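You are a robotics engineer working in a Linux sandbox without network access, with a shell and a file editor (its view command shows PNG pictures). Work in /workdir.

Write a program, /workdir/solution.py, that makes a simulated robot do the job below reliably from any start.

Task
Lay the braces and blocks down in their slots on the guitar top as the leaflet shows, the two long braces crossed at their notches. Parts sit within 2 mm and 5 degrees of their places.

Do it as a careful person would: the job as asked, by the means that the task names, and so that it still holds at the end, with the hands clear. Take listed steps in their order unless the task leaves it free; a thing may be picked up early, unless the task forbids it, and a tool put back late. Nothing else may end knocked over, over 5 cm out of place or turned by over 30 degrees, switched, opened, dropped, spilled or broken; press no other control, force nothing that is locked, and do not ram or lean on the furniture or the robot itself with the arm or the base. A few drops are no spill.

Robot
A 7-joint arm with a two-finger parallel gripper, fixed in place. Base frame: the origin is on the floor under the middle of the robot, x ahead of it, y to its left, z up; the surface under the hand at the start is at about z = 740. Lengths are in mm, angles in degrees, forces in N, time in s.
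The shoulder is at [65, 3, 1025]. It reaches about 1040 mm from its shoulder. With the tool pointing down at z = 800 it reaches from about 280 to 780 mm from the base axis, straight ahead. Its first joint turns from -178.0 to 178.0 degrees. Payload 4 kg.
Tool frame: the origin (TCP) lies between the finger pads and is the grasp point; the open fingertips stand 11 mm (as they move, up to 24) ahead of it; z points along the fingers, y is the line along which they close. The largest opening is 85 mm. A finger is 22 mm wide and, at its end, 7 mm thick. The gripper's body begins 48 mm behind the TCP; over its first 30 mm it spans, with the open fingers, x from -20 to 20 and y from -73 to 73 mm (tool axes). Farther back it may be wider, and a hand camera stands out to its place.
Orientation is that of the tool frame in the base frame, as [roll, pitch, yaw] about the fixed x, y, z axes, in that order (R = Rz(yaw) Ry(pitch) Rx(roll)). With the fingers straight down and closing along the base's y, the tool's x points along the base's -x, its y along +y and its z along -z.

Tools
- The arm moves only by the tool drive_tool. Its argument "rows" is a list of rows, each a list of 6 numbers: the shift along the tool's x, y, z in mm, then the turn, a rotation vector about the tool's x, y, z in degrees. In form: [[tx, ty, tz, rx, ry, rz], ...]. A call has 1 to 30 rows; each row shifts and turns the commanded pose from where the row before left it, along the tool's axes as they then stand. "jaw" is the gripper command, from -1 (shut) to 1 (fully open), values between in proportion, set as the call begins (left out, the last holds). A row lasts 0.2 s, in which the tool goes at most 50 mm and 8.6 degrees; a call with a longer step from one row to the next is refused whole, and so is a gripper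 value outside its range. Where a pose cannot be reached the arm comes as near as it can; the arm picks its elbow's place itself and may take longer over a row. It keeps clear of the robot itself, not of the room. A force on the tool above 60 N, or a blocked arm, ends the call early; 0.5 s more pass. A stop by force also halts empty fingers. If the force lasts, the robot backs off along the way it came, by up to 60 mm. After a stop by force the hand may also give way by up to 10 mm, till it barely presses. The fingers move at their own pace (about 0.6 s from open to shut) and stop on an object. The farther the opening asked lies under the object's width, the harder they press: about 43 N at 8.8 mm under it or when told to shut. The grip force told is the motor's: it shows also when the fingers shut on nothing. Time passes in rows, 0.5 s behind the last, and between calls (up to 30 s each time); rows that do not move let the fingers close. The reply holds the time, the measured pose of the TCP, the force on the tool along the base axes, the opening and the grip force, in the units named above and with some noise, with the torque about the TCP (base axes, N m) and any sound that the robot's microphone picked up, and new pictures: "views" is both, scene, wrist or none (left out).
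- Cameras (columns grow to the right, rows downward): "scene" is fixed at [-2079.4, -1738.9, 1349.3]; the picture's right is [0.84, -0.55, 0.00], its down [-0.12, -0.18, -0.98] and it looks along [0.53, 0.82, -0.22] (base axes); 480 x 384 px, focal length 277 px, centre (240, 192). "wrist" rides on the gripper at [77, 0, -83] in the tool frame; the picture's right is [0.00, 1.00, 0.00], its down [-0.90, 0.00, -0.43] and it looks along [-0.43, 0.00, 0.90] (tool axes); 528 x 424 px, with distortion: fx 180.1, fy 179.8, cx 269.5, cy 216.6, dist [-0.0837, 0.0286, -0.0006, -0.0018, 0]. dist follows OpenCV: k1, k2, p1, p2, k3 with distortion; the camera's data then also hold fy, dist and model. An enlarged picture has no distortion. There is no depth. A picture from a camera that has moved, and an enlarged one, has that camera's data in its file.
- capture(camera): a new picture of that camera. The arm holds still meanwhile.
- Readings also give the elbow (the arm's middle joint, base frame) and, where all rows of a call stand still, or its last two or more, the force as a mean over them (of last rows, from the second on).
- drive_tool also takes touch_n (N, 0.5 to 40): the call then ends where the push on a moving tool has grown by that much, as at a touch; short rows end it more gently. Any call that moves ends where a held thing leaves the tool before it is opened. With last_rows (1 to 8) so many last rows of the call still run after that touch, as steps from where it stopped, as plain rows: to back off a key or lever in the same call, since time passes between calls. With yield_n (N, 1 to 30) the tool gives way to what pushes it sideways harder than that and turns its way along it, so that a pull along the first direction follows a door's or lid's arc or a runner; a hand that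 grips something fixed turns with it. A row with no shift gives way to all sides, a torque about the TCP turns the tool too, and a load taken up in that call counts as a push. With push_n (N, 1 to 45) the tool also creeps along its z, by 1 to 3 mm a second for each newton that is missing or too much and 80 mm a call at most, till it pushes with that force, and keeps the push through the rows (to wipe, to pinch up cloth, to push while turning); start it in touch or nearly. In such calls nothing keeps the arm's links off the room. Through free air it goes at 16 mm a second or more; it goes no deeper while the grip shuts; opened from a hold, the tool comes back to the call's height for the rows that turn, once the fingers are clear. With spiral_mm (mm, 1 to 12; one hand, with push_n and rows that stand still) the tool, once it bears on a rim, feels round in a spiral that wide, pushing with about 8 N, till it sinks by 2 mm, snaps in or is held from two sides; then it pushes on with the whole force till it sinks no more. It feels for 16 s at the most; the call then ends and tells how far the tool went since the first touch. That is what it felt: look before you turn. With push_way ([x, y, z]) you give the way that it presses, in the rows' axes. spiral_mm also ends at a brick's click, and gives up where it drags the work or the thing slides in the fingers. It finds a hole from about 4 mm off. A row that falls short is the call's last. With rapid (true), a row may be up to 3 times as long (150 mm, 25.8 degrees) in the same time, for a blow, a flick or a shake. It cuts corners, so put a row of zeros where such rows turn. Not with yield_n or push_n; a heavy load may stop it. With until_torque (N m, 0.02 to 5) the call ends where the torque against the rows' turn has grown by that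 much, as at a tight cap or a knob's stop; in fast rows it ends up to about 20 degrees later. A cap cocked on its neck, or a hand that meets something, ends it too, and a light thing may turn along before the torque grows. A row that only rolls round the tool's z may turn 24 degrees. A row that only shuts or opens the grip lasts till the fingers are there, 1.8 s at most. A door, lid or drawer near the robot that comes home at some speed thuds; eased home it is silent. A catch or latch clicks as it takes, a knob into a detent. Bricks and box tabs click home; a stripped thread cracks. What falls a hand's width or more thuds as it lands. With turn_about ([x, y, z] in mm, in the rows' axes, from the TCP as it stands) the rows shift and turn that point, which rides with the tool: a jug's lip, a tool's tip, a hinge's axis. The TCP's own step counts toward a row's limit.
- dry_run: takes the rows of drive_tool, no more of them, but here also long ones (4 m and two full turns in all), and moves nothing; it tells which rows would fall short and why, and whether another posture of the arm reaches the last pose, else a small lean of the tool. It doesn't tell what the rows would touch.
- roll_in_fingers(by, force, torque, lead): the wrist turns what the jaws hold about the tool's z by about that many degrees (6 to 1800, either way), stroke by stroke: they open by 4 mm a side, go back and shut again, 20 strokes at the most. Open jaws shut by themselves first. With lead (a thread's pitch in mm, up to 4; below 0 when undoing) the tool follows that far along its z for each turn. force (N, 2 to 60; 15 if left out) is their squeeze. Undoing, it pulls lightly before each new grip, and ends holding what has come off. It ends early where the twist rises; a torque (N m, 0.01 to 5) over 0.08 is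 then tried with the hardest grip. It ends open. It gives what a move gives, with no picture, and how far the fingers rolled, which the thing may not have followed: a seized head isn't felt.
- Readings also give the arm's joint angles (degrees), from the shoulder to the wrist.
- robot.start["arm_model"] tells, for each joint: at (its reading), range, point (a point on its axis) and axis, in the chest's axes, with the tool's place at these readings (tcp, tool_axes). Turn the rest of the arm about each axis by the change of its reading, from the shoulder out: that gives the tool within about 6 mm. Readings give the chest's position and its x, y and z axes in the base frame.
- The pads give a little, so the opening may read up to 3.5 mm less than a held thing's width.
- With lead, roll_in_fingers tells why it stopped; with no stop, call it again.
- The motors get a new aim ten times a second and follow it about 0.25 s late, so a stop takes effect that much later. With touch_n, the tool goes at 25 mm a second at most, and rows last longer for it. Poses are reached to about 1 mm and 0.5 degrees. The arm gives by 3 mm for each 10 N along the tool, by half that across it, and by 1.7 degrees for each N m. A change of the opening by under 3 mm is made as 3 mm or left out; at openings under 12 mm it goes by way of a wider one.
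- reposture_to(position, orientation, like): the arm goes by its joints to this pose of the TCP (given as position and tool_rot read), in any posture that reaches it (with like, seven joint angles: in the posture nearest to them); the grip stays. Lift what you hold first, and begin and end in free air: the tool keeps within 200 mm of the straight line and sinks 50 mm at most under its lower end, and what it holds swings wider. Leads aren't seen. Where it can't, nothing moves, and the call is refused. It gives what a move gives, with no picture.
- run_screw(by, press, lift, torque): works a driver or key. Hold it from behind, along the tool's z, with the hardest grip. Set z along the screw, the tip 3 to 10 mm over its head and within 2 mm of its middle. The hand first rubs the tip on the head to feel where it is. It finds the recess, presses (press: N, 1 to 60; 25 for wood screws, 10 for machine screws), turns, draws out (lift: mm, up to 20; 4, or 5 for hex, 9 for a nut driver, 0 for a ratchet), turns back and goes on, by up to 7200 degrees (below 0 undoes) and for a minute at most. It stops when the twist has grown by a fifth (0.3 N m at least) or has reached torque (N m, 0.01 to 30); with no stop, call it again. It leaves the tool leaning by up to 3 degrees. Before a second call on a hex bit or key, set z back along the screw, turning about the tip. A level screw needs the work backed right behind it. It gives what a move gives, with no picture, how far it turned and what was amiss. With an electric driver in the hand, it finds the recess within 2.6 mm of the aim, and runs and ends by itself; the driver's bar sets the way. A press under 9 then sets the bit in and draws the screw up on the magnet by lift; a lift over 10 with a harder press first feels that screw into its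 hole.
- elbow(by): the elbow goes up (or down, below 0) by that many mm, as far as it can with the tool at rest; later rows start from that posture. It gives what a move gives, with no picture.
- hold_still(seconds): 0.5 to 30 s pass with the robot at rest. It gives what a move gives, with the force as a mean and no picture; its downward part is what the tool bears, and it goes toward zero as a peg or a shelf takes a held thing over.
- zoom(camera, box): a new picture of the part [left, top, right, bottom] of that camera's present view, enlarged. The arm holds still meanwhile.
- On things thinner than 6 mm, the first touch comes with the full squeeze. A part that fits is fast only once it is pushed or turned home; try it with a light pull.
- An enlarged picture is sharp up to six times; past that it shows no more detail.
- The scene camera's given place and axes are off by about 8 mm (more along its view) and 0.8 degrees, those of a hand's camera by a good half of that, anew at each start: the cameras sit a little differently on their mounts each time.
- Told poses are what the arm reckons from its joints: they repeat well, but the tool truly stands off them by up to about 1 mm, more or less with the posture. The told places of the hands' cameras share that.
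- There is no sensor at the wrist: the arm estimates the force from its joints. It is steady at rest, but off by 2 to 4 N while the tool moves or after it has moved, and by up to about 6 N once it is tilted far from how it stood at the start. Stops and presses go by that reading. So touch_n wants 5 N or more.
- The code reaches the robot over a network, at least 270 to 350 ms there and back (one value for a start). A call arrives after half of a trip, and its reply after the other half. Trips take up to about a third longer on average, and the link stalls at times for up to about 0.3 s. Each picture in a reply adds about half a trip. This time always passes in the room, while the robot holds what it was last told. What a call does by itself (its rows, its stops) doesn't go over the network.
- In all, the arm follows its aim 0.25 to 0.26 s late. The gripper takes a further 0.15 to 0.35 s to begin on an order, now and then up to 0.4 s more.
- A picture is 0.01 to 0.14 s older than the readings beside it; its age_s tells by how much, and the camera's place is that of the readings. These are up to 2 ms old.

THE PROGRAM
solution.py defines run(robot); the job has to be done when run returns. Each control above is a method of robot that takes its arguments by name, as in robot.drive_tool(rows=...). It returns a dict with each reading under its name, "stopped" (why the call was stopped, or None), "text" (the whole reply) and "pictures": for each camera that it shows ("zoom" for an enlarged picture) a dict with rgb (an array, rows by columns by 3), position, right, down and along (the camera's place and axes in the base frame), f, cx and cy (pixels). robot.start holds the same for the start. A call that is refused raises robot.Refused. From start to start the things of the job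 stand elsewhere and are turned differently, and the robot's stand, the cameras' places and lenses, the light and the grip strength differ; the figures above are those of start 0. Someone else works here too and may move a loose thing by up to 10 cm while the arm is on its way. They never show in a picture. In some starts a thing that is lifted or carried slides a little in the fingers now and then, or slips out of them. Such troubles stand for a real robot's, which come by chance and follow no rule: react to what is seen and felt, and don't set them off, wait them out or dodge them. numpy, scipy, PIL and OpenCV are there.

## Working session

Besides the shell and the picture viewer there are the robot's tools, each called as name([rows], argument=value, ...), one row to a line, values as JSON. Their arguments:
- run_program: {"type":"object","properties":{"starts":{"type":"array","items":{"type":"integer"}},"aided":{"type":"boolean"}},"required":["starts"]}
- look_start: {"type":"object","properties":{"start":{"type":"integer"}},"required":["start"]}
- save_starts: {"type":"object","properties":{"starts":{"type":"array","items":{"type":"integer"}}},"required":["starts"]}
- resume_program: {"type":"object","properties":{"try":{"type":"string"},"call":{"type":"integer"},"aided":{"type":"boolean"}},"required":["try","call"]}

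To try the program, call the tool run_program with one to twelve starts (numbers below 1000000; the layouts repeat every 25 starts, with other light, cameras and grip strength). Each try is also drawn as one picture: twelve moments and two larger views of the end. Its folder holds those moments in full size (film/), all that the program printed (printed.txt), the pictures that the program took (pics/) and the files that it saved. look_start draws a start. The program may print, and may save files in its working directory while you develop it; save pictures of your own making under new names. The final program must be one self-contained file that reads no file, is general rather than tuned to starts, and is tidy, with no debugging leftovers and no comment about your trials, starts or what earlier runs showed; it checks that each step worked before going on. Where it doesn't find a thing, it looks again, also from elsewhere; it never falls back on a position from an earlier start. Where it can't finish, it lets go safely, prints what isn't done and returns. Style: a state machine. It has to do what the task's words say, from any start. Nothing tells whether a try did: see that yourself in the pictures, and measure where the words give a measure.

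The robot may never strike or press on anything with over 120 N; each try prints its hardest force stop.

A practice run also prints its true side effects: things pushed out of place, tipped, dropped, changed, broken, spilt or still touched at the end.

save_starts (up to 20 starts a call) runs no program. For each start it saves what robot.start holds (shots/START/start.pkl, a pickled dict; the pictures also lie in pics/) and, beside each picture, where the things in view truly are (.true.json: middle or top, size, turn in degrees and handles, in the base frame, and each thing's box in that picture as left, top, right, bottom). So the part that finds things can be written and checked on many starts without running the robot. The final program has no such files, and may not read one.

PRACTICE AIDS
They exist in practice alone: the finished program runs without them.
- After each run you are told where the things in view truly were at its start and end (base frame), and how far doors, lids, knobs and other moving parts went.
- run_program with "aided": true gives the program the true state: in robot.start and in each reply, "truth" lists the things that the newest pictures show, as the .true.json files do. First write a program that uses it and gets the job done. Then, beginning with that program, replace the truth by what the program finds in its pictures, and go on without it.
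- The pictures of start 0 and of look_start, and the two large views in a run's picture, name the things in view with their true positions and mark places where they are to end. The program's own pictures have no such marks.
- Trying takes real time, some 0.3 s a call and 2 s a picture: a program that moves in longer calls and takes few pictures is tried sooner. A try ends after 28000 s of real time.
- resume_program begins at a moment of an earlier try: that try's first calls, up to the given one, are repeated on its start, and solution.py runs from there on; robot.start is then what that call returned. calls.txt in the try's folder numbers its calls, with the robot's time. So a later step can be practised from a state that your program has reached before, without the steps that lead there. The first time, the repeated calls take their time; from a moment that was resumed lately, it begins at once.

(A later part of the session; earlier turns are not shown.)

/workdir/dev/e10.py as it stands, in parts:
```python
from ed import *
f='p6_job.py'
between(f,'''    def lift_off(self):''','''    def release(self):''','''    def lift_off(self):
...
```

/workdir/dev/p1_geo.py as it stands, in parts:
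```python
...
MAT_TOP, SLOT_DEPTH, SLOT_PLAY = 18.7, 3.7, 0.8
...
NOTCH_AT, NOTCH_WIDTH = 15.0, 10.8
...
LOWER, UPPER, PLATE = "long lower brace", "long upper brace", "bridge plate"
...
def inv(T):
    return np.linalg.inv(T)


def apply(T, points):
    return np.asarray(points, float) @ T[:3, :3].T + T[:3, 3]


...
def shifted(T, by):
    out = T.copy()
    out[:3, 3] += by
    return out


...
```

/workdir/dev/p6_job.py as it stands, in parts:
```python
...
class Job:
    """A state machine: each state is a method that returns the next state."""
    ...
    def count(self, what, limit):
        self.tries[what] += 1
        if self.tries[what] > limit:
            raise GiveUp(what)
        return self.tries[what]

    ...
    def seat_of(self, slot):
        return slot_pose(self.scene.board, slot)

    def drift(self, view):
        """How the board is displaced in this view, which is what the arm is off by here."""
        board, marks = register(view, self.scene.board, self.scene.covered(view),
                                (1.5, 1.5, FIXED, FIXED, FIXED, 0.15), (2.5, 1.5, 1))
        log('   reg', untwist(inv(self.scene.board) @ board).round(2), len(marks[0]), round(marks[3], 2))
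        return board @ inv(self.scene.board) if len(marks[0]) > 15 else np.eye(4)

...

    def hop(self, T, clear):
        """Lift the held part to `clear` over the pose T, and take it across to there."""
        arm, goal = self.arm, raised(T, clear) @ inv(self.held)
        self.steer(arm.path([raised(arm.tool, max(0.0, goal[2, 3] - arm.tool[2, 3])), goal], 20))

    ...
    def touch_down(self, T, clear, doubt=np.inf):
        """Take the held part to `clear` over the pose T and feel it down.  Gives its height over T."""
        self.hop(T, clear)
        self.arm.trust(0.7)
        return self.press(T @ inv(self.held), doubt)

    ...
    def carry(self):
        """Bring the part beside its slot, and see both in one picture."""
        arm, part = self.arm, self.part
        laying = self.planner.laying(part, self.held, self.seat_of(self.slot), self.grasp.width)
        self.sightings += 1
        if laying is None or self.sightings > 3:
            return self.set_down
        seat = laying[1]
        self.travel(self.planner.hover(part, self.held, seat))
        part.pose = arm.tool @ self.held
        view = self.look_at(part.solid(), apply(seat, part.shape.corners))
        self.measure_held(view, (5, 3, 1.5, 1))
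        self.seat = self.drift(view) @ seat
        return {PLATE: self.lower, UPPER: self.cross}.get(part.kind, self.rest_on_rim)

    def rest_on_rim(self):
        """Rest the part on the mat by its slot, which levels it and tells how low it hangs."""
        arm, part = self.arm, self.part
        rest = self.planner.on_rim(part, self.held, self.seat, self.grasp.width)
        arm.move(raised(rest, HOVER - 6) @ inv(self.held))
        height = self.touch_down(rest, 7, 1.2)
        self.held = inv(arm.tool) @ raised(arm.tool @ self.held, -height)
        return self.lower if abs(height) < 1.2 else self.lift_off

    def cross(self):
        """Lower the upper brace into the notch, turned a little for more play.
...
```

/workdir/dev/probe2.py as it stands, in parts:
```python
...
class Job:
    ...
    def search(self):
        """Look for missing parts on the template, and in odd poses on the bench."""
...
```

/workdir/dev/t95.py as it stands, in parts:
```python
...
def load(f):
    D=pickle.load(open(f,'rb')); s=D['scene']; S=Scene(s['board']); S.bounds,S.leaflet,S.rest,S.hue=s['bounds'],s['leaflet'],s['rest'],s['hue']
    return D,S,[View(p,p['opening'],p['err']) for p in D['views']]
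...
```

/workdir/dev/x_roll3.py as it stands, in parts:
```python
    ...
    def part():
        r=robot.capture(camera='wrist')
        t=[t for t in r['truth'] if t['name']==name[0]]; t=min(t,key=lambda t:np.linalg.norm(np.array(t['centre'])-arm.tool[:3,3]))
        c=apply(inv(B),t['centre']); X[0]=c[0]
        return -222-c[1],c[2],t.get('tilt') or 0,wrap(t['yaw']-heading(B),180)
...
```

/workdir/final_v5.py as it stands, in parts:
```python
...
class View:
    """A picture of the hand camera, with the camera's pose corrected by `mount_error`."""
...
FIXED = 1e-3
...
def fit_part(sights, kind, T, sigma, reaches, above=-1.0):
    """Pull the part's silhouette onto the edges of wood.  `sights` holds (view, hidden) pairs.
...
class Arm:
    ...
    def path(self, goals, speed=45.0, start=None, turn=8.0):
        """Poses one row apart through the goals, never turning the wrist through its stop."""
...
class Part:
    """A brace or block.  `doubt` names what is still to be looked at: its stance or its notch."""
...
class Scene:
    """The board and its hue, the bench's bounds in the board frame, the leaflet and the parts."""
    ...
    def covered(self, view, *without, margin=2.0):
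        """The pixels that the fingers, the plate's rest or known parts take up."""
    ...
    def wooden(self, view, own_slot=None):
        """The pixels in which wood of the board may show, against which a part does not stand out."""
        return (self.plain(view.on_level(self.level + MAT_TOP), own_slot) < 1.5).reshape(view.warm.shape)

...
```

```bash
cd /workdir/dev; cat > t99.py <<'E'
import glob,re,numpy as np
tot=0
for lg in sorted(glob.glob('../runs/0[5-8]*_start*/log.txt')):
    run=lg.split('/')[2]; L=open(lg).read().splitlines()
    for i,l in enumerate(L):
        if l.split()[1:3]!=['state','rest_on_rim']: continue
        j=next((k for k in range(i+1,len(L)) if L[k].split()[1]=='state'),len(L)); t=[x for x in L[i:j] if ' touch ' in x]
        if not t: continue
        tot+=1; v=np.array(re.search(r'\[([^\]]*)\]',t[-1])[1].split(),float); h=-v[2]
        if h<-1.2:
            ih=next(x for x in L[i::-1] if 'inhand' in x); rg=next(x for x in L[i::-1] if ' reg ' in x); sl=next(x for x in L[i::-1] if 'SLOT' in x)
            print(run,' '.join(sl.split()[2:5]),'h',h,'lat',v[1],ih[ih.find('truth'):],rg[rg.find('reg'):])
print(tot)
E
python3 t99.py | cut -c1-170
```

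```text
053_start1 11 tone bar h -3.8 lat 1.95 truth [-0.1  1.2 -0.2] 0 tilt 0 reg [ 0.13  0.1  -0.   -0.    0.   -0.  ] 201 0.96 
053_start11 0 flat strip h -2.98 lat -2.15 truth [ 0.1  0.7 -0.5] 0 tilt 0 reg [ 0.67  0.08  0.   -0.   -0.    0.04] 257 0.97 
053_start11 6 short brace h -4.52 lat -0.24 truth [-1.7  1.   1.7] 0 tilt 0 reg [-0.09 -0.22  0.    0.    0.   -0.03] 15 0.88 
053_start24 9 thick brace h -3.59 lat -1.45 truth [ 0.2 -0.5 -1.1] -0 tilt 2 reg [-0.16  0.4  -0.    0.    0.    0.01] 264 0.84 
053_start24 14 tail block h -3.79 lat 1.61 truth [-0.3 -0.1 -1.5] 0 tilt 0 reg [0.17 0.03 0.   0.   0.   0.  ] 46 0.96 
054_start27 12 long lower h -1.38 lat -1.23 truth [32.7 -0.2 -1.1] -0 tilt 1 reg [ 0.21  0.3   0.    0.    0.   -0.04] 227 0.89 
054_start30 6 short brace h -1.99 lat 1.59 truth [-1.  -0.8  1.5] 0 tilt 1 reg [ 0.24  0.14 -0.    0.    0.   -0.02] 16 1.0 
054_start32 7 short brace h -1.56 lat -0.48 truth [ 1.   0.3 -1.7] -0 tilt 1 reg [-0.23  0.21  0.    0.   -0.   -0.02] 51 0.98 
054_start38 7 short brace h -1.93 lat 1.77 truth [-0.3  0.5 -1.2] -0 tilt 0 reg [-0.17  0.33  0.    0.   -0.    0.02] 58 1.0 
054_start39 10 tone bar h -3.81 lat -0.5 truth [0.9 0.4 0.9] 0 tilt 0 reg [ 0.04  0.11 -0.   -0.    0.    0.04] 261 0.98 
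054_start39 15 neck block h -17.82 lat -3.04 truth [ 0.9  0.8 -1.1] -0 tilt 1 reg [-0.68  0.46 -0.    0.   -0.   -0.07] 42 0.95 
056_start36 4 short brace h -1.24 lat 0.14 truth [ 0.5 -0.5 -1.2] 0 tilt 0 reg [-0.63 -0.83  0.   -0.    0.   -0.12] 74 1.0 
056_start36 6 short brace h -3.5 lat 1.87 truth [-0.5 -0.5 -0.2] -0 tilt 0 reg [-0.05  0.03 -0.    0.    0.   -0.04] 15 1.0 
056_start36 7 short brace h -4.16 lat -0.74 truth [-2.1  0.5  0.7] -0 tilt 0 reg [-0.67  0.22  0.    0.   -0.    0.02] 57 0.93 
056_start36 9 thick brace h -3.51 lat -1.82 truth [-0.4  0.3 -1.3] -0 tilt 0 reg [ 0.22  0.45 -0.    0.    0.    0.01] 292 0.9 
056_start36 9 thick brace h -9.44 lat -0.23 truth [-0.7 -0.7  2.5] -1 tilt 1 reg [ 0.1   0.4  -0.    0.    0.    0.01] 289 0.91 
056_start36 9 thick brace h -12.36 lat -1.19 truth [-0.8 -0.4  0.2] 0 tilt 0 reg [ 0.2   0.28 -0.    0.    0.    0.04] 274 0.87 
056_start42 8 short brace h -3.81 lat 2.11 truth [-0.7  0.4 -0.6] 0 tilt 1 reg [-0.31  0.07  0.    0.    0.   -0.03] 16 1.0 
056_start48 11 tone bar h -4.0 lat 1.53 truth [-0.3 -0.1 -0.9] -0 tilt 1 reg [-0.34 -0.08 -0.   -0.    0.    0.05] 194 0.98 
056_start48 11 tone bar h -1.27 lat 0.41 truth [-0.7  0.7  3.6] -0 tilt 1 reg [-0.41 -0.08 -0.   -0.    0.    0.07] 191 0.98 
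060_start49 15 neck block h -17.54 lat -1.94 truth [-1.8  0.4  4.3] 1 tilt 0 reg [-0.59  0.57 -0.    0.    0.   -0.  ] 45 0.98 
060_start52 0 flat strip h -1.23 lat -0.6 truth [-1.2  0.3 -1.5] 0 tilt 0 reg [ 0.09  0.36  0.   -0.   -0.    0.08] 239 0.98 
060_start54 9 thick brace h -1.49 lat -0.55 truth [ 0.6 -0.4 -2. ] -0 tilt 0 reg [ 0.57  0.16 -0.    0.    0.    0.02] 295 0.9 
060_start57 15 neck block h -1.23 lat -0.82 truth [-1.2 -0.  -0.9] 0 tilt 0 reg [-0.15  1.13  0.   -0.    0.    0.  ] 42 0.95 
060_start63 7 short brace h -1.42 lat 1.88 truth [-0.9  1.2 -0.6] -0 tilt 0 reg [-0.49  0.33  0.    0.   -0.    0.07] 48 0.92 
060_start63 8 short brace h -3.7 lat 2.26 truth [-2.3 -0.6  1.8] -0 tilt 1 reg [ 0.19  0.11  0.    0.    0.   -0.03] 16 1.0 
060_start63 9 thick brace h -1.21 lat -1.37 truth [-1.5  1.  -0.3] 0 tilt 0 reg [ 0.12  0.55 -0.    0.    0.    0.03] 324 1.0 
060_start63 15 neck block h -16.18 lat 0.04 truth [-1.5  0.9  0.6] -0 tilt 0 reg [-0.    1.08 -0.    0.   -0.    0.01] 48 1.0 
060_start63 15 neck block h -16.87 lat -0.88 truth [-0.5  0.9  0.4] -0 tilt 0 reg [ 0.    0.84 -0.    0.   -0.    0.05] 48 1.0 
064_start75 0 flat strip h -3.82 lat -2.05 truth [ 1.6 -0.1 -0.6] -0 tilt 0 reg [ 0.28 -0.06  0.    0.    0.   -0.03] 266 0.97 
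064_start75 11 tone bar h -3.55 lat 1.76 truth [ 0.6  0.5 -0.1] 0 tilt 1 reg [ 0.56  0.13 -0.   -0.    0.   -0.09] 179 0.97 
064_start76 8 short brace h -1.45 lat 0.15 truth [ 0.2 -0.2 -2. ] -1 tilt 0 reg [ 0.28  0.51  0.    0.    0.   -0.03] 18 0.9 
064_start76 14 tail block h -3.6 lat 1.63 truth [-0.1 -0.1 -0.6] 1 tilt 0 reg [ 0.45  0.08  0.    0.   -0.    0.02] 44 0.83 
064_start76 14 tail block h -16.83 lat 0.24 truth [-1.9 -0.1  2.4] 1 tilt 0 reg [ 0.35 -0.29 -0.   -0.    0.    0.03] 41 0.95 
064_start79 9 thick brace h -1.41 lat -0.37 truth [ 1.5  0.9 -1.1] 0 tilt 0 reg [-0.19  0.32 -0.    0.    0.    0.04] 280 0.89 
064_start81 8 short brace h -3.98 lat 1.9 truth [-0.8  0.6 -0.8] 0 tilt 0 reg [-0.09  0.12  0.    0.    0.   -0.02] 15 1.0 
064_start92 8 short brace h -1.39 lat 0.4 truth [ 0.5 -0.4 -2.2] 0 tilt 0 reg [ 0.47  0.21  0.    0.    0.   -0.03] 18 1.0 
065_start101 9 thick brace h -1.32 lat -0.14 truth [ 0.7  0.2 -1.6] -0 tilt 0 reg [ 0.06  0.31 -0.    0.    0.    0.01] 300 1.0 
065_start104 12 long lower h -4.03 lat -1.7 truth [ 1.1 -0.3 -0.9] -0 tilt 1 reg [ 0.39  0.04  0.    0.    0.   -0.06] 191 0.96 
065_start104 12 long lower h -2.06 lat -2.16 truth [2.4 0.3 3.5] -0 tilt 1 reg [ 0.22  0.33  0.    0.    0.   -0.05] 187 0.97 
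065_start106 15 neck block h -1.9 lat -1.53 truth [ 0.6 -0.  -0.5] -0 tilt 0 reg [-0.06  0.95 -0.    0.    0.   -0.01] 45 0.98 
065_start108 4 short brace h -4.32 lat 2.71 truth [-0.1 -0.5  1.1] 1 tilt 1 reg [-0.71 -0.01  0.    0.    0.   -0.06] 62 1.0 
065_start108 14 tail block h -3.9 lat 1.65 truth [ 0.4 -0.8 -0.8] 1 tilt 0 reg [ 0.52 -0.24  0.    0.    0.   -0.01] 44 0.96 
065_start108 14 tail block h -1.82 lat 0.57 truth [ 0.5 -0.7 -2.3] 0 tilt 1 reg [ 0.44 -0.24  0.    0.    0.    0.  ] 43 0.96 
065_start109 14 tail block h -4.03 lat 1.6 truth [-0.1 -0.7 -0.8] 0 tilt 0 reg [ 0.47 -0.07  0.    0.    0.   -0.03] 46 0.96 
065_start110 5 short brace h -2.84 lat -0.27 truth [-0.9  0.6  1.9] 0 tilt 0 reg [-0.4   0.39  0.    0.   -0.    0.05] 93 0.91 
065_start110 5 short brace h -1.23 lat 0.25 truth [ 1.6  1.  -0.7] -0 tilt 1 reg [ 0.22 -0.21  0.    0.   -0.   -0.03] 94 0.94 
065_start110 15 neck block h -1.68 lat -1.21 truth [-0.7  1.1  3.5] 0 tilt 0 reg [-0.02  0.79 -0.    0.   -0.    0.02] 32 0.62 
066_start112 14 tail block h -3.66 lat 1.51 truth [ 0.5  0.7 -0.7] 0 tilt 1 reg [-0.14 -0.07  0.    0.    0.   -0.01] 46 0.96 
066_start117 7 short brace h -1.48 lat -0.23 truth [ 0.6 -1.3 -1.8] -0 tilt 0 reg [ 0.01 -0.11  0.    0.    0.   -0.02] 93 1.0 
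066_start119 8 short brace h -3.96 lat 1.92 truth [-0.3  0.3 -0.8] 0 tilt 0 reg [ 0.15  0.5   0.    0.    0.   -0.03] 15 1.0 
066_start119 14 tail block h -10.7 lat 1.8 truth [-3.4  0.5  5.4] 0 tilt 0 reg [ 0.21 -0.05  0.    0.    0.    0.01] 44 0.92 
066_start119 14 tail block h -10.24 lat 0.3 truth [ 0.4  0.6 -0.3] -0 tilt 4 reg [0.25 0.08 0.   0.   0.   0.  ] 43 0.96 
077_start150 6 short brace h -2.18 lat 0.21 truth [ 0.5  0.1 -3.2] -0 tilt 1 reg [ 0.19 -0.03  0.    0.    0.   -0.05] 24 1.0 
078_start156 15 neck block h -19.21 lat -1.87 truth [-0.  -0.7  2.5] -0 tilt 0 reg [-0.45  0.68 -0.    0.   -0.   -0.12] 44 0.98 
080_start143 8 short brace h -4.06 lat 1.69 truth [ 0.1  0.1 -0.1] -0 tilt 1 reg [ 0.13 -0.    0.    0.    0.   -0.05] 15 1.0 
080_start143 15 neck block h -17.82 lat -1.02 truth [-1.4 -1.   4. ] -0 tilt 1 reg [ 0.19  0.69  0.   -0.    0.    0.01] 25 0.52 
080_start144 6 short brace h -1.39 lat 0.53 truth [-0.1  0.2 -2. ] -0 tilt 1 reg [ 0.51  0.37  0.    0.    0.   -0.19] 39 1.0 
080_start144 8 short brace h -1.33 lat 0.4 truth [-0.3  0.9 -2. ] -0 tilt 1 reg [-0.08  0.08 -0.   -0.   -0.   -0.08] 56 0.95 
080_start144 9 thick brace h -3.95 lat -2.1 truth [ 0.1  1.1 -1.1] -0 tilt 0 reg [ 0.29  0.24 -0.    0.    0.    0.03] 327 0.94 
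080_start144 14 tail block h -1.43 lat -0.08 truth [ 0.6  0.6 -1.6] 0 tilt 0 reg [-0.05 -0.32 -0.   -0.   -0.   -0.04] 39 0.93 
080_start146 6 short brace h -3.81 lat 2.16 truth [-0.2 -0.6 -0.2] 0 tilt 1 reg [-0.4   0.02 -0.    0.    0.   -0.1 ] 17 0.74 
080_start162 9 thick brace h -3.94 lat -1.91 truth [ 1.   0.4 -1.1] -0 tilt 0 reg [ 0.1   0.42 -0.    0.    0.    0.07] 317 0.99 
080_start162 9 thick brace h -2.21 lat -2.18 truth [1.2 1.  2.7] -0 tilt 1 reg [ 0.31  0.34 -0.    0.    0.    0.07] 313 0.97 
081_start146 7 short brace h -1.53 lat -0.06 truth [-0.1  0.4 -1.5] -0 tilt 1 reg [-0.41  0.14  0.    0.    0.    0.12] 111 1.0 
083_start129 15 neck block h -3.74 lat -1.48 truth [ 0.1 -0.  -1.2] -0 tilt 0 reg [ 0.02  0.83 -0.    0.   -0.   -0.11] 35 0.97 
083_start129 15 neck block h -6.83 lat -1.45 truth [-1.6 -0.9  0.8] -0 tilt 0 reg [ 0.2   0.73 -0.    0.   -0.   -0.09] 35 0.97 
1462
```

```bash
cd /workdir && rm -rf dev_bak13 && mkdir dev_bak13 && cp dev/p[1-6]*.py dev_bak13/ && cd dev && python3 - <<'E'
p='p6_job.py'; t=open(p).read()
def sub(a,b):
    global t
    assert t.count(a)==1,a
    t=t.replace(a,b)
sub('''        self.seat = self.drift(view) @ seat
        return {PLATE''','''        drift = self.drift(view)
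        self.seat = shifted(drift @ seat, self.notch_offset(view, drift) if part.kind == UPPER else 0.0)
        return {PLATE''')
sub('''    def hop(self, T, clear):
''','''    def notch_offset(self, view, drift):
        """How far the lower brace lies to one side of its place in this view, at its notch."""
        scene, slot = self.scene, self.slot - 1
        seat = drift @ self.seat_of(slot)
        hidden = scene.covered(view, scene.laid[slot], margin=1) | scene.wooden(view, slot)
        T, share = fit_part([(view, hidden)], LOWER, seat, (FIXED, 1.5, 1, FIXED, FIXED, 0.4), (2.5, 1.5, 1),
                            SLOT_DEPTH + 0.2)
        across = apply(inv(seat) @ T, (NOTCH_AT, 0, 0))[1]
        log('   notch_offset', round(across, 2), round(share, 2))
        return seat[:3, 1] * (np.clip(across, -1.5, 1.5) if share > 0.8 else 0.0)

    def hop(self, T, clear):
''')
sub('''        height = self.touch_down(rest, 7, 1.2)
        self.held =''','''        height = self.touch_down(rest, 7, 1.2)
        aside = (inv(self.seat) @ arm.tool @ self.held)[1, 3]
        if abs(height + SLOT_DEPTH) < 1 and abs(aside) < 1.3:  # it has slid off the rim into the slot
            return self.lower
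        self.held =''')
open(p,'w').write(t)
E
grep -n "^def shifted" -A5 p1_geo.py; grep -n "^def apply" -A4 p1_geo.py; python3 fin.py /tmp/v6.py; cat > t100.py <<'E'
import sys,re,pickle,types,numpy as np
sys.dont_write_bytecode=True; sys.path.insert(0,'/tmp')
import v6
from v6 import *
for run in ('083_start124','083_start158','083_start129','081_start146'):
    L=open(f'../runs/{run}/log.txt').read().splitlines()
    i=next(i for i,l in enumerate(L) if l.split()[1:3]==['state','cross']); ih=next(l for l in L[i::-1] if 'inhand' in l)
    D=pickle.load(open(f'../runs/{run}/d{int(re.search(r"#([0-9]+)",ih)[1]):03d}.pkl','rb')); d=D['views'][0]; v=View(d,d['opening'],d['err']); s=D['scene']
    S=Scene(s['board']); S.bounds,S.leaflet,S.rest,S.hue=s['bounds'],s['leaflet'],s['rest'],s['hue']
    for k,T,_ in s['loose']: S.loose.append(Part(k,T))
    S.laid={i:Part(*x) for i,x in s['laid'].items()}
    J=Job.__new__(Job); J.scene,J.slot=S,13; dr=J.drift(v); o=J.notch_offset(v,dr); seat=dr@J.seat_of(13)
    print(run,o.round(2),(o@v.tool[:3,0]).round(2),(shifted(seat,o)-seat)[:3,3].round(2),np.allclose(shifted(seat,0.0),seat))
E
python3 t100.py; grep "083_start1\|081_start146" -A1 /tmp/t97.txt | head -12; diff /tmp/v6.py ../final_v5.py
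```

```text
114:def shifted(T, by):
115-    out = T.copy()
116-    out[:3, 3] += by
117-    return out
118-
119-
102:def apply(T, points):
103-    return np.asarray(points, float) @ T[:3, :3].T + T[:3, 3]
104-
105-
106-def heading(T):
unused local votes count
unused local votes count
2279 lines; over 120: 0
083_start124 [-0.03 -0.52 -0.  ] -0.52 [-0.03 -0.52 -0.  ] True
083_start158 [0.01 0.16 0.  ] -0.16 [0.01 0.16 0.  ] True
083_start129 [0.04 0.04 0.  ] -0.06 [0.04 0.04 0.  ] True
081_start146 [-0.5  -0.45  0.  ] 0.67 [-0.5  -0.45  0.  ] True
081_start146 [ -0.36   1.04   1.93   0.95 -57.14   0.     0.68 138.    81.  ]
081_start81 [  0.12   0.14   0.29   0.99 -27.08  -0.8    0.27 106.    81.  ]
083_start124 [  1.16  -0.9   -0.22   1.   -27.06   0.2   -0.52 111.    83.  ]
083_start129 [ 7.400e-01  2.100e-01  5.300e-01  1.000e+00 -5.693e+01 -1.400e+00
 -6.000e-02  1.260e+02  8.300e+01]
083_start158 [ 3.000e-01  1.000e-01  2.600e-01  1.000e+00 -5.717e+01 -6.000e-01
 -1.600e-01  1.210e+02  8.300e+01]
1698,1707d1697
<     def notch_offset(self, view, drift):
<         """How far the lower brace lies to one side of its place in this view, at its notch."""
<         scene, slot = self.scene, self.slot - 1
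<         seat = drift @ self.seat_of(slot)
<         hidden = scene.covered(view, scene.laid[slot], margin=1) | scene.wooden(view, slot)
<         T, share = fit_part([(view, hidden)], LOWER, seat, (FIXED, 1.5, 1, FIXED, FIXED, 0.4), (2.5, 1.5, 1),
<                             SLOT_DEPTH + 0.2)
<         across = apply(inv(seat) @ T, (NOTCH_AT, 0, 0))[1]
<         return seat[:3, 1] * (np.clip(across, -1.5, 1.5) if share > 0.8 else 0.0)
< 
2005,2006c1995
<         drift = self.drift(view)
<         self.seat = shifted(drift @ seat, self.notch_offset(view, drift) if part.kind == UPPER else 0.0)
---
>         self.seat = self.drift(view) @ seat
2015,2017d2003
<         aside = (inv(self.seat) @ arm.tool @ self.held)[1, 3]
<         if abs(height + SLOT_DEPTH) < 1 and abs(aside) < 1.3:  # it has slid off the rim into the slot
<             return self.lower
```

```bash
cd /workdir/dev && python3 fin.py && cp /workdir/solution.py /workdir/final_v6.py && rm -rf /workdir/__pycache__
```

```text
unused local votes count
unused local votes count
2279 lines; over 120: 0
```

run_program(starts=[164,165,166,167,168,169,170,171,174,179,183,187])

```text
start 164: the program ran to its end; ended at 891 s after 499 calls; force stops 0; side effects: none; picture: runs/086_start164/film.png
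truly, at the start (base frame, mm): long lower brace middle [451.0, 360.0, 748.0], turned 0.0 degrees; long upper brace middle [470.0, -195.0, 748.0], turned -2.0 degrees; thick brace middle [502.0, 389.0, 749.0], turned 0.0 degrees; tone bar middle [355.0, -392.0, 747.0], turned 65.0 degrees; tone bar middle [607.0, -416.0, 747.0], turned 16.0 degrees; short brace middle [389.0, -242.0, 745.0], turned 32.0 degrees; short brace middle [489.0, -250.0, 745.0], turned 11.0 degrees; short brace middle [554.0, -241.0, 745.0], turned 1.0 degrees; neck block middle [566.0, -307.0, 760.0], turned 9.0 degrees; tail block middle [490.0, -306.0, 760.0], turned 3.0 degrees; square cleat middle [423.0, -309.0, 743.0], turned -82.0 degrees
truly, at the end (base frame, mm): long lower brace middle [463.0, 74.0, 763.0], turned -48.0 degrees; long upper brace middle [443.0, 74.0, 763.0], turned -132.0 degrees; thick brace middle [454.0, 220.0, 764.0], turned 0.0 degrees; tone bar middle [449.0, -61.0, 762.0], turned 156.0 degrees; tone bar middle [471.0, -27.0, 762.0], turned -24.0 degrees; short brace middle [349.0, 23.0, 760.0], turned -42.0 degrees; short brace middle [557.0, 23.0, 760.0], turned 42.0 degrees; short brace middle [505.0, 184.0, 760.0], turned 90.0 degrees; short brace middle [524.0, 61.0, 760.0], turned 42.0 degrees; short brace middle [401.0, 184.0, 760.0], turned 90.0 degrees; short brace middle [381.0, 61.0, 760.0], turned -42.0 degrees; flat strip middle [453.0, 244.0, 759.0], turned 0.0 degrees; neck block middle [453.0, 272.0, 775.0], turned 0.0 degrees; tail block middle [453.0, -107.0, 775.0], turned 0.0 degrees; bridge plate middle [453.0, 20.0, 757.0], turned 0.0 degrees; square cleat middle [391.0, -81.0, 758.0], turned -135.0 degrees
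All braces and blocks lie in their slots.

start 165: the program ran to its end; ended at 927 s after 529 calls; force stops 0; side effects: none; picture: runs/086_start165/film.png
truly, at the start (base frame, mm): long lower brace middle [172.0, 582.0, 748.0], turned 47.0 degrees; long upper brace middle [509.0, 200.0, 748.0], turned 45.0 degrees; thick brace middle [159.0, 630.0, 749.0], turned 46.0 degrees; tone bar middle [654.0, 29.0, 747.0], turned 70.0 degrees; tone bar middle [623.0, 235.0, 747.0], turned -144.0 degrees; short brace middle [532.0, 45.0, 745.0], turned 54.0 degrees; short brace middle [639.0, 145.0, 745.0], turned 73.0 degrees; short brace middle [90.0, 694.0, 745.0], turned 25.0 degrees; short brace middle [672.0, 349.0, 745.0], turned 43.0 degrees; short brace middle [147.0, 691.0, 745.0], turned 39.0 degrees; neck block middle [720.0, 115.0, 760.0], turned 161.0 degrees; tail block middle [525.0, 151.0, 760.0], turned 34.0 degrees; square cleat middle [708.0, 244.0, 743.0], turned -17.0 degrees
truly, at the end (base frame, mm): long lower brace middle [346.0, 379.0, 763.0], turned -3.0 degrees; long upper brace middle [332.0, 365.0, 763.0], turned -87.0 degrees; thick brace middle [235.0, 476.0, 764.0], turned 45.0 degrees; tone bar middle [432.0, 274.0, 762.0], turned 21.0 degrees; tone bar middle [422.0, 314.0, 762.0], turned -159.0 degrees; short brace middle [297.0, 313.0, 760.0], turned 3.0 degrees; short brace middle [447.0, 410.0, 760.0], turned 87.0 degrees; short brace middle [399.0, 414.0, 760.0], turned 87.0 degrees; short brace middle [302.0, 264.0, 760.0], turned 3.0 degrees; short brace middle [224.0, 414.0, 760.0], turned 135.0 degrees; short brace middle [297.0, 488.0, 760.0], turned 135.0 degrees; flat strip middle [218.0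, 492.0, 759.0], turned 45.0 degrees; neck block middle [199.0, 512.0, 775.0], turned -135.0 degrees; tail block middle [467.0, 244.0, 775.0], turned 45.0 degrees; bridge plate middle [377.0, 335.0, 757.0], turned 45.0 degrees; square cleat middle [405.0, 219.0, 758.0], turned 0.0 degrees
The neck block has slipped out of the fingers.
All braces and blocks lie in their slots.

start 166: the program ran to its end; ended at 884 s after 500 calls; force stops 0; side effects: none; picture: runs/086_start166/film.png
truly, at the start (base frame, mm): long lower brace middle [166.0, 531.0, 748.0], turned 43.0 degrees; long upper brace middle [538.0, 121.0, 748.0], turned 45.0 degrees; tone bar middle [636.0, -32.0, 747.0], turned -140.0 degrees; tone bar middle [732.0, 78.0, 747.0], turned -162.0 degrees; short brace middle [498.0, 18.0, 745.0], turned 69.0 degrees; short brace middle [570.0, 41.0, 745.0], turned 39.0 degrees; short brace middle [638.0, 76.0, 745.0], turned 73.0 degrees; neck block middle [761.0, 299.0, 760.0], turned 179.0 degrees; tail block middle [607.0, 147.0, 760.0], turned 40.0 degrees; square cleat middle [618.0, 262.0, 743.0], turned -56.0 degrees
truly, at the end (base frame, mm): long lower brace middle [381.0, 345.0, 763.0], turned -3.0 degrees; long upper brace middle [367.0, 331.0, 763.0], turned -87.0 degrees; thick brace middle [271.0, 440.0, 764.0], turned 45.0 degrees; tone bar middle [466.0, 239.0, 762.0], turned -159.0 degrees; tone bar middle [458.0, 279.0, 762.0], turned -159.0 degrees; short brace middle [434.0, 378.0, 760.0], turned 87.0 degrees; short brace middle [332.0, 278.0, 760.0], turned 3.0 degrees; short brace middle [332.0, 452.0, 760.0], turned 135.0 degrees; short brace middle [259.0, 378.0, 760.0], turned 135.0 degrees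; short brace middle [336.0, 228.0, 760.0], turned 3.0 degrees; short brace middle [483.0, 374.0, 760.0], turned 87.0 degrees; flat strip middle [254.0, 458.0, 759.0], turned -135.0 degrees; neck block middle [234.0, 478.0, 775.0], turned -135.0 degrees; tail block middle [503.0, 210.0, 775.0], turned 45.0 degrees; bridge plate middle [413.0, 300.0, 757.0], turned 45.0 degrees; square cleat middle [439.0, 184.0, 758.0], turned 180.0 degrees
All braces and blocks lie in their slots.

start 167: the program ran to its end; ended at 960 s after 550 calls; force stops 0; side effects: none; picture: runs/086_start167/film.png
truly, at the start (base frame, mm): long lower brace middle [435.0, 311.0, 748.0], turned 1.0 degrees; long upper brace middle [434.0, -237.0, 748.0], turned 0.0 degrees; thick brace middle [496.0, 355.0, 749.0], turned 0.0 degrees; tone bar middle [465.0, -285.0, 747.0], turned 178.0 degrees; tone bar middle [748.0, -314.0, 747.0], turned 32.0 degrees; short brace middle [383.0, -332.0, 745.0], turned -10.0 degrees; short brace middle [594.0, -281.0, 745.0], turned -22.0 degrees; short brace middle [677.0, -216.0, 745.0], turned -6.0 degrees; short brace middle [605.0, 402.0, 745.0], turned 35.0 degrees; neck block middle [550.0, -380.0, 760.0], turned -164.0 degrees; tail block middle [458.0, -388.0, 760.0], turned -103.0 degrees; square cleat middle [332.0, -312.0, 743.0], turned -68.0 degrees
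truly, at the end (base frame, mm): long lower brace middle [463.0, 24.0, 763.0], turned -48.0 degrees; long upper brace middle [443.0, 23.0, 763.0], turned -132.0 degrees; thick brace middle [452.0, 170.0, 764.0], turned 0.0 degrees; tone bar middle [471.0, -77.0, 762.0], turned 156.0 degrees; tone bar middle [448.0, -111.0, 762.0], turned -24.0 degrees; short brace middle [349.0, -26.0, 760.0], turned -42.0 degrees; short brace middle [556.0, -26.0, 760.0], turned 42.0 degrees; short brace middle [505.0, 134.0, 760.0], turned 90.0 degrees; short brace middle [524.0, 11.0, 760.0], turned 42.0 degrees; short brace middle [382.0, 11.0, 760.0], turned -42.0 degrees; short brace middle [401.0, 134.0, 760.0], turned 90.0 degrees; flat strip middle [453.0, 194.0, 759.0], turned -180.0 degrees; neck block middle [453.0, 222.0, 775.0], turned -180.0 degrees; tail block middle [453.0, -157.0, 775.0], turned 1.0 degrees; bridge plate middle [453.0, -30.0, 757.0], turned 0.0 degrees; square cleat middle [391.0, -132.0, 758.0], turned -45.0 degrees
All braces and blocks lie in their slots.

start 168: the program ran to its end; ended at 949 s after 508 calls; force stops 0; side effects: none; picture: runs/086_start168/film.png
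truly, at the start (base frame, mm): long lower brace middle [435.0, 247.0, 748.0], turned 1.0 degrees; long upper brace middle [422.0, -293.0, 748.0], turned 12.0 degrees; thick brace middle [506.0, 284.0, 749.0], turned 0.0 degrees; tone bar middle [558.0, -418.0, 747.0], turned 12.0 degrees; tone bar middle [726.0, -249.0, 747.0], turned 143.0 degrees; short brace middle [364.0, -393.0, 745.0], turned 19.0 degrees; short brace middle [435.0, 366.0, 745.0], turned 20.0 degrees; short brace middle [438.0, -375.0, 745.0], turned -2.0 degrees; short brace middle [542.0, 363.0, 745.0], turned 10.0 degrees; short brace middle [649.0, -366.0, 745.0], turned -31.0 degrees; short brace middle [682.0, 300.0, 745.0], turned -15.0 degrees; flat strip middle [617.0, 428.0, 744.0], turned -67.0 degrees; neck block middle [593.0, -530.0, 760.0], turned 45.0 degrees; tail block middle [409.0, -509.0, 760.0], turned 4.0 degrees; bridge plate middle [328.0, 325.0, 752.0], turned -6.0 degrees; square cleat middle [442.0, -416.0, 743.0], turned -72.0 degrees
truly, at the end (base frame, mm): long lower brace middle [463.0, -26.0, 763.0], turned -48.0 degrees; long upper brace middle [443.0, -26.0, 763.0], turned -132.0 degrees; thick brace middle [454.0, 120.0, 764.0], turned 0.0 degrees; tone bar middle [448.0, -161.0, 762.0], turned -24.0 degrees; tone bar middle [471.0, -127.0, 762.0], turned 156.0 degrees; short brace middle [349.0, -77.0, 760.0], turned -42.0 degrees; short brace middle [505.0, 84.0, 760.0], turned 90.0 degrees; short brace middle [524.0, -39.0, 760.0], turned 42.0 degrees; short brace middle [381.0, -39.0, 760.0], turned -42.0 degrees; short brace middle [401.0, 85.0, 760.0], turned 90.0 degrees; short brace middle [555.0, -77.0, 760.0], turned -138.0 degrees; flat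 strip middle [454.0, 144.0, 759.0], turned 180.0 degrees; neck block middle [453.0, 172.0, 775.0], turned 180.0 degrees; tail block middle [453.0, -207.0, 775.0], turned 0.0 degrees; bridge plate middle [453.0, -80.0, 757.0], turned 0.0 degrees; square cleat middle [390.0, -181.0, 758.0], turned -45.0 degrees
All braces and blocks lie in their slots.

start 169: the program ran to its end; ended at 935 s after 511 calls; force stops 0; side effects: none; picture: runs/086_start169/film.png
truly, at the start (base frame, mm): long lower brace middle [202.0, 626.0, 748.0], turned 41.0 degrees; long upper brace middle [610.0, 239.0, 748.0], turned 54.0 degrees; thick brace middle [187.0, 673.0, 749.0], turned 45.0 degrees; tone bar middle [576.0, 27.0, 747.0], turned 69.0 degrees; tone bar middle [611.0, 454.0, 747.0], turned -50.0 degrees; short brace middle [557.0, 79.0, 745.0], turned 42.0 degrees; short brace middle [488.0, 187.0, 745.0], turned 40.0 degrees; short brace middle [671.0, 206.0, 745.0], turned 46.0 degrees; neck block middle [733.0, 192.0, 760.0], turned 139.0 degrees; tail block middle [644.0, 130.0, 760.0], turned 41.0 degrees; square cleat middle [714.0, 94.0, 743.0], turned 48.0 degrees
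truly, at the end (base frame, mm): long lower brace middle [381.0, 415.0, 763.0], turned -3.0 degrees; long upper brace middle [367.0, 402.0, 763.0], turned -87.0 degrees; thick brace middle [271.0, 512.0, 764.0], turned 45.0 degrees; tone bar middle [458.0, 349.0, 762.0], turned 21.0 degrees; tone bar middle [466.0, 309.0, 762.0], turned 21.0 degrees; short brace middle [258.0, 450.0, 760.0], turned 135.0 degrees; short brace middle [332.0, 523.0, 760.0], turned 134.0 degrees; short brace middle [483.0, 445.0, 760.0], turned 87.0 degrees; short brace middle [333.0, 348.0, 760.0], turned 3.0 degrees; short brace middle [337.0, 299.0, 760.0], turned 3.0 degrees; short brace middle [433.0, 450.0, 760.0], turned 87.0 degrees; flat strip middle [254.0, 529.0, 759.0], turned 45.0 degrees; neck block middle [234.0, 549.0, 775.0], turned -135.0 degrees; tail block middle [502.0, 280.0, 775.0], turned 45.0 degrees; bridge plate middle [412.0, 370.0, 757.0], turned 45.0 degrees; square cleat middle [440.0, 255.0, 758.0], turned 0.0 degrees
All braces and blocks lie in their slots.

start 170: the program ran to its end; ended at 1139 s after 635 calls; force stops 0; side effects: none; picture: runs/086_start170/film.png
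truly, at the start (base frame, mm): long lower brace middle [580.0, 390.0, 748.0], turned -4.0 degrees; long upper brace middle [523.0, -115.0, 748.0], turned -2.0 degrees; thick brace middle [641.0, 431.0, 749.0], turned -1.0 degrees; tone bar middle [515.0, -328.0, 747.0], turned -169.0 degrees; short brace middle [443.0, -177.0, 745.0], turned 18.0 degrees; short brace middle [465.0, 520.0, 745.0], turned -32.0 degrees; short brace middle [584.0, -178.0, 745.0], turned 23.0 degrees; short brace middle [604.0, 512.0, 745.0], turned 22.0 degrees; short brace middle [657.0, -230.0, 745.0], turned 21.0 degrees; short brace middle [682.0, 475.0, 745.0], turned -26.0 degrees; flat strip middle [661.0, 577.0, 744.0], turned 22.0 degrees; neck block middle [627.0, -380.0, 760.0], turned 29.0 degrees; tail block middle [590.0, -258.0, 760.0], turned -40.0 degrees; bridge plate middle [405.0, 454.0, 752.0], turned 0.0 degrees; square cleat middle [499.0, -251.0, 743.0], turned -120.0 degrees; plate rest middle [405.0, 454.0, 745.0], turned 0.0 degrees
truly, at the end (base frame, mm): long lower brace middle [563.0, 123.0, 763.0], turned -48.0 degrees; long upper brace middle [543.0, 124.0, 763.0], turned -132.0 degrees; thick brace middle [554.0, 270.0, 764.0], turned 0.0 degrees; tone bar middle [549.0, -11.0, 762.0], turned -24.0 degrees; tone bar middle [571.0, 23.0, 762.0], turned 156.0 degrees; short brace middle [481.0, 111.0, 760.0], turned -42.0 degrees; short brace middle [449.0, 73.0, 760.0], turned -42.0 degrees; short brace middle [623.0, 111.0, 760.0], turned 42.0 degrees; short brace middle [501.0, 234.0, 760.0], turned 90.0 degrees; short brace middle [605.0, 234.0, 760.0], turned 90.0 degrees; short brace middle [656.0, 73.0, 760.0], turned 42.0 degrees; flat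 strip middle [553.0, 294.0, 759.0], turned 0.0 degrees; neck block middle [553.0, 322.0, 775.0], turned 0.0 degrees; tail block middle [553.0, -57.0, 775.0], turned 0.0 degrees; bridge plate middle [553.0, 70.0, 757.0], turned 0.0 degrees; square cleat middle [491.0, -32.0, 758.0], turned -135.0 degrees
The short brace has slipped out of the fingers.
The short brace has slipped out of the fingers.
All braces and blocks lie in their slots.

start 171: the program ran to its end; ended at 887 s after 509 calls; force stops 0; side effects: none; picture: runs/086_start171/film.png
truly, at the start (base frame, mm): long lower brace middle [530.0, 337.0, 748.0], turned -2.0 degrees; long upper brace middle [496.0, -168.0, 748.0], turned -1.0 degrees; thick brace middle [548.0, 373.0, 749.0], turned 3.0 degrees; tone bar middle [370.0, -273.0, 747.0], turned -112.0 degrees; tone bar middle [674.0, -386.0, 747.0], turned 136.0 degrees; short brace middle [454.0, -215.0, 745.0], turned 22.0 degrees; short brace middle [342.0, 368.0, 745.0], turned -27.0 degrees; short brace middle [442.0, -263.0, 745.0], turned -34.0 degrees; short brace middle [567.0, 456.0, 745.0], turned 4.0 degrees; short brace middle [644.0, -209.0, 745.0], turned 3.0 degrees; short brace middle [733.0, 394.0, 745.0], turned -16.0 degrees; flat strip middle [621.0, 575.0, 744.0], turned 13.0 degrees; neck block middle [710.0, -285.0, 760.0], turned 18.0 degrees; tail block middle [602.0, -307.0, 760.0], turned -172.0 degrees; bridge plate middle [367.0, 423.0, 752.0], turned 26.0 degrees; square cleat middle [475.0, -306.0, 743.0], turned -51.0 degrees
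truly, at the end (base frame, mm): long lower brace middle [513.0, 74.0, 763.0], turned -48.0 degrees; long upper brace middle [493.0, 74.0, 763.0], turned -132.0 degrees; thick brace middle [504.0, 220.0, 764.0], turned 0.0 degrees; tone bar middle [498.0, -61.0, 762.0], turned -24.0 degrees; tone bar middle [521.0, -27.0, 762.0], turned 156.0 degrees; short brace middle [574.0, 61.0, 760.0], turned 42.0 degrees; short brace middle [399.0, 23.0, 760.0], turned -42.0 degrees; short brace middle [451.0, 184.0, 760.0], turned 90.0 degrees; short brace middle [432.0, 61.0, 760.0], turned -42.0 degrees; short brace middle [555.0, 184.0, 760.0], turned 90.0 degrees; short brace middle [606.0, 23.0, 760.0], turned 42.0 degrees; flat strip middle [502.0, 244.0, 759.0], turned 0.0 degrees; neck block middle [503.0, 272.0, 775.0], turned 0.0 degrees; tail block middle [503.0, -107.0, 775.0], turned -180.0 degrees; bridge plate middle [504.0, 20.0, 757.0], turned 0.0 degrees; square cleat middle [441.0, -81.0, 758.0], turned -46.0 degrees
All braces and blocks lie in their slots.

start 174: the program ran to its end; ended at 1069 s after 605 calls; force stops 0; side effects: none; picture: runs/086_start174/film.png
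truly, at the start (base frame, mm): long upper brace middle [539.0, 169.0, 748.0], turned 51.0 degrees; tone bar middle [596.0, 12.0, 747.0], turned 90.0 degrees; tone bar middle [702.0, 412.0, 747.0], turned -30.0 degrees; short brace middle [570.0, 79.0, 745.0], turned 43.0 degrees; short brace middle [610.0, 176.0, 745.0], turned 49.0 degrees; short brace middle [730.0, 307.0, 745.0], turned 24.0 degrees; neck block middle [718.0, 119.0, 760.0], turned 166.0 degrees; tail block middle [623.0, 133.0, 760.0], turned 29.0 degrees; square cleat middle [728.0, 45.0, 743.0], turned -18.0 degrees
truly, at the end (base frame, mm): long lower brace middle [345.0, 380.0, 763.0], turned -3.0 degrees; long upper brace middle [331.0, 366.0, 763.0], turned -87.0 degrees; thick brace middle [236.0, 476.0, 764.0], turned 45.0 degrees; tone bar middle [423.0, 314.0, 762.0], turned 21.0 degrees; tone bar middle [431.0, 274.0, 762.0], turned 21.0 degrees; short brace middle [398.0, 414.0, 760.0], turned 88.0 degrees; short brace middle [297.0, 488.0, 760.0], turned 135.0 degrees; short brace middle [448.0, 410.0, 760.0], turned 87.0 degrees; short brace middle [224.0, 414.0, 760.0], turned 135.0 degrees; short brace middle [297.0, 313.0, 760.0], turned 3.0 degrees; short brace middle [302.0, 263.0, 760.0], turned 3.0 degrees; flat strip middle [218.0, 493.0, 759.0], turned 45.0 degrees; neck block middle [199.0, 513.0, 775.0], turned -135.0 degrees; tail block middle [467.0, 245.0, 775.0], turned 45.0 degrees; bridge plate middle [377.0, 334.0, 757.0], turned 45.0 degrees; square cleat middle [405.0, 219.0, 758.0], turned 0.0 degrees
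The bridge plate has slipped out of the fingers.
The bridge plate has slipped out of the fingers.
All braces and blocks lie in their slots.

start 179: the program ran to its end; ended at 951 s after 541 calls; force stops 0; side effects: none; picture: runs/086_start179/film.png
truly, at the start (base frame, mm): long lower brace middle [531.0, 380.0, 748.0], turned 177.0 degrees; long upper brace middle [525.0, -133.0, 748.0], turned -9.0 degrees; thick brace middle [637.0, 434.0, 749.0], turned -1.0 degrees; tone bar middle [515.0, -346.0, 747.0], turned -118.0 degrees; tone bar middle [810.0, -102.0, 747.0], turned 91.0 degrees; short brace middle [534.0, -248.0, 745.0], turned 7.0 degrees; short brace middle [503.0, 507.0, 745.0], turned 6.0 degrees; short brace middle [555.0, -187.0, 745.0], turned -4.0 degrees; short brace middle [592.0, 526.0, 745.0], turned 25.0 degrees; short brace middle [666.0, -204.0, 745.0], turned -12.0 degrees; short brace middle [618.0, 466.0, 745.0], turned 5.0 degrees; flat strip middle [637.0, 578.0, 744.0], turned 179.0 degrees; neck block middle [710.0, -362.0, 760.0], turned -75.0 degrees; tail block middle [696.0, -245.0, 760.0], turned 166.0 degrees; bridge plate middle [422.0, 496.0, 752.0], turned 8.0 degrees; square cleat middle [420.0, -217.0, 743.0], turned -51.0 degrees
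truly, at the end (base frame, mm): long lower brace middle [563.0, 124.0, 763.0], turned -48.0 degrees; long upper brace middle [543.0, 124.0, 763.0], turned -132.0 degrees; thick brace middle [554.0, 270.0, 764.0], turned 0.0 degrees; tone bar middle [571.0, 23.0, 762.0], turned -24.0 degrees; tone bar middle [549.0, -11.0, 762.0], turned 156.0 degrees; short brace middle [481.0, 111.0, 760.0], turned -42.0 degrees; short brace middle [625.0, 111.0, 760.0], turned 42.0 degrees; short brace middle [501.0, 235.0, 760.0], turned 90.0 degrees; short brace middle [605.0, 235.0, 760.0], turned 90.0 degrees; short brace middle [655.0, 72.0, 760.0], turned 42.0 degrees; short brace middle [450.0, 73.0, 760.0], turned -42.0 degrees; flat strip middle [553.0, 294.0, 759.0], turned 180.0 degrees; neck block middle [554.0, 322.0, 775.0], turned 0.0 degrees; tail block middle [554.0, -57.0, 775.0], turned -180.0 degrees; bridge plate middle [554.0, 70.0, 757.0], turned 0.0 degrees; square cleat middle [491.0, -31.0, 758.0], turned -45.0 degrees
All braces and blocks lie in their slots.

start 183: the program ran to its end; ended at 972 s after 534 calls; force stops 0; side effects: none; picture: runs/086_start183/film.png
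truly, at the start (base frame, mm): long upper brace middle [514.0, 265.0, 748.0], turned 39.0 degrees; tone bar middle [309.0, 195.0, 747.0], turned 130.0 degrees; tone bar middle [583.0, 266.0, 747.0], turned 52.0 degrees; short brace middle [614.0, 195.0, 745.0], turned 41.0 degrees; short brace middle [589.0, 214.0, 745.0], turned 58.0 degrees; neck block middle [677.0, 350.0, 760.0], turned -46.0 degrees; tail block middle [564.0, 65.0, 760.0], turned -8.0 degrees; square cleat middle [655.0, 231.0, 743.0], turned 126.0 degrees
truly, at the end (base frame, mm): long lower brace middle [346.0, 450.0, 763.0], turned -3.0 degrees; long upper brace middle [332.0, 436.0, 763.0], turned -87.0 degrees; thick brace middle [236.0, 547.0, 764.0], turned 45.0 degrees; tone bar middle [431.0, 345.0, 762.0], turned -159.0 degrees; tone bar middle [422.0, 384.0, 762.0], turned 21.0 degrees; short brace middle [447.0, 481.0, 760.0], turned 87.0 degrees; short brace middle [297.0, 559.0, 760.0], turned 135.0 degrees; short brace middle [302.0, 334.0, 760.0], turned 3.0 degrees; short brace middle [297.0, 384.0, 760.0], turned 3.0 degrees; short brace middle [223.0, 485.0, 760.0], turned 135.0 degrees; short brace middle [398.0, 485.0, 760.0], turned 87.0 degrees; flat strip middle [218.0, 563.0, 759.0], turned 45.0 degrees; neck block middle [198.0, 584.0, 775.0], turned 45.0 degrees; tail block middle [467.0, 316.0, 775.0], turned 45.0 degrees; bridge plate middle [377.0, 406.0, 757.0], turned 45.0 degrees; square cleat middle [405.0, 290.0, 758.0], turned 90.0 degrees
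All braces and blocks lie in their slots.

start 187: the program ran to its end; ended at 948 s after 507 calls; force stops 0; side effects: none; picture: runs/086_start187/film.png
truly, at the start (base frame, mm): long lower brace middle [140.0, 636.0, 748.0], turned 47.0 degrees; long upper brace middle [512.0, 195.0, 748.0], turned 48.0 degrees; tone bar middle [744.0, 210.0, 747.0], turned 172.0 degrees; tone bar middle [652.0, 384.0, 747.0], turned 111.0 degrees; short brace middle [444.0, 51.0, 745.0], turned 43.0 degrees; short brace middle [440.0, 205.0, 745.0], turned 49.0 degrees; short brace middle [591.0, 213.0, 745.0], turned 62.0 degrees; neck block middle [621.0, 100.0, 760.0], turned -119.0 degrees; tail block middle [626.0, 188.0, 760.0], turned -123.0 degrees; square cleat middle [487.0, -8.0, 743.0], turned -89.0 degrees; bracing leaflet middle [504.0, 667.0, 873.0], turned -46.0 degrees
truly, at the end (base frame, mm): long lower brace middle [311.0, 416.0, 763.0], turned -3.0 degrees; long upper brace middle [296.0, 402.0, 763.0], turned -87.0 degrees; thick brace middle [201.0, 512.0, 764.0], turned 45.0 degrees; tone bar middle [387.0, 349.0, 762.0], turned -159.0 degrees; tone bar middle [396.0, 310.0, 762.0], turned -159.0 degrees; short brace middle [262.0, 523.0, 760.0], turned 135.0 degrees; short brace middle [188.0, 450.0, 760.0], turned 135.0 degrees; short brace middle [363.0, 449.0, 760.0], turned 87.0 degrees; short brace middle [261.0, 348.0, 760.0], turned 3.0 degrees; short brace middle [412.0, 445.0, 760.0], turned -93.0 degrees; short brace middle [266.0, 299.0, 760.0], turned 3.0 degrees; flat strip middle [183.0, 528.0, 759.0], turned -135.0 degrees; neck block middle [163.0, 548.0, 775.0], turned -135.0 degrees; tail block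 middle [431.0, 280.0, 775.0], turned -135.0 degrees; bridge plate middle [342.0, 370.0, 757.0], turned 45.0 degrees; square cleat middle [369.0, 255.0, 758.0], turned -90.0 degrees
All braces and blocks lie in their slots.
```

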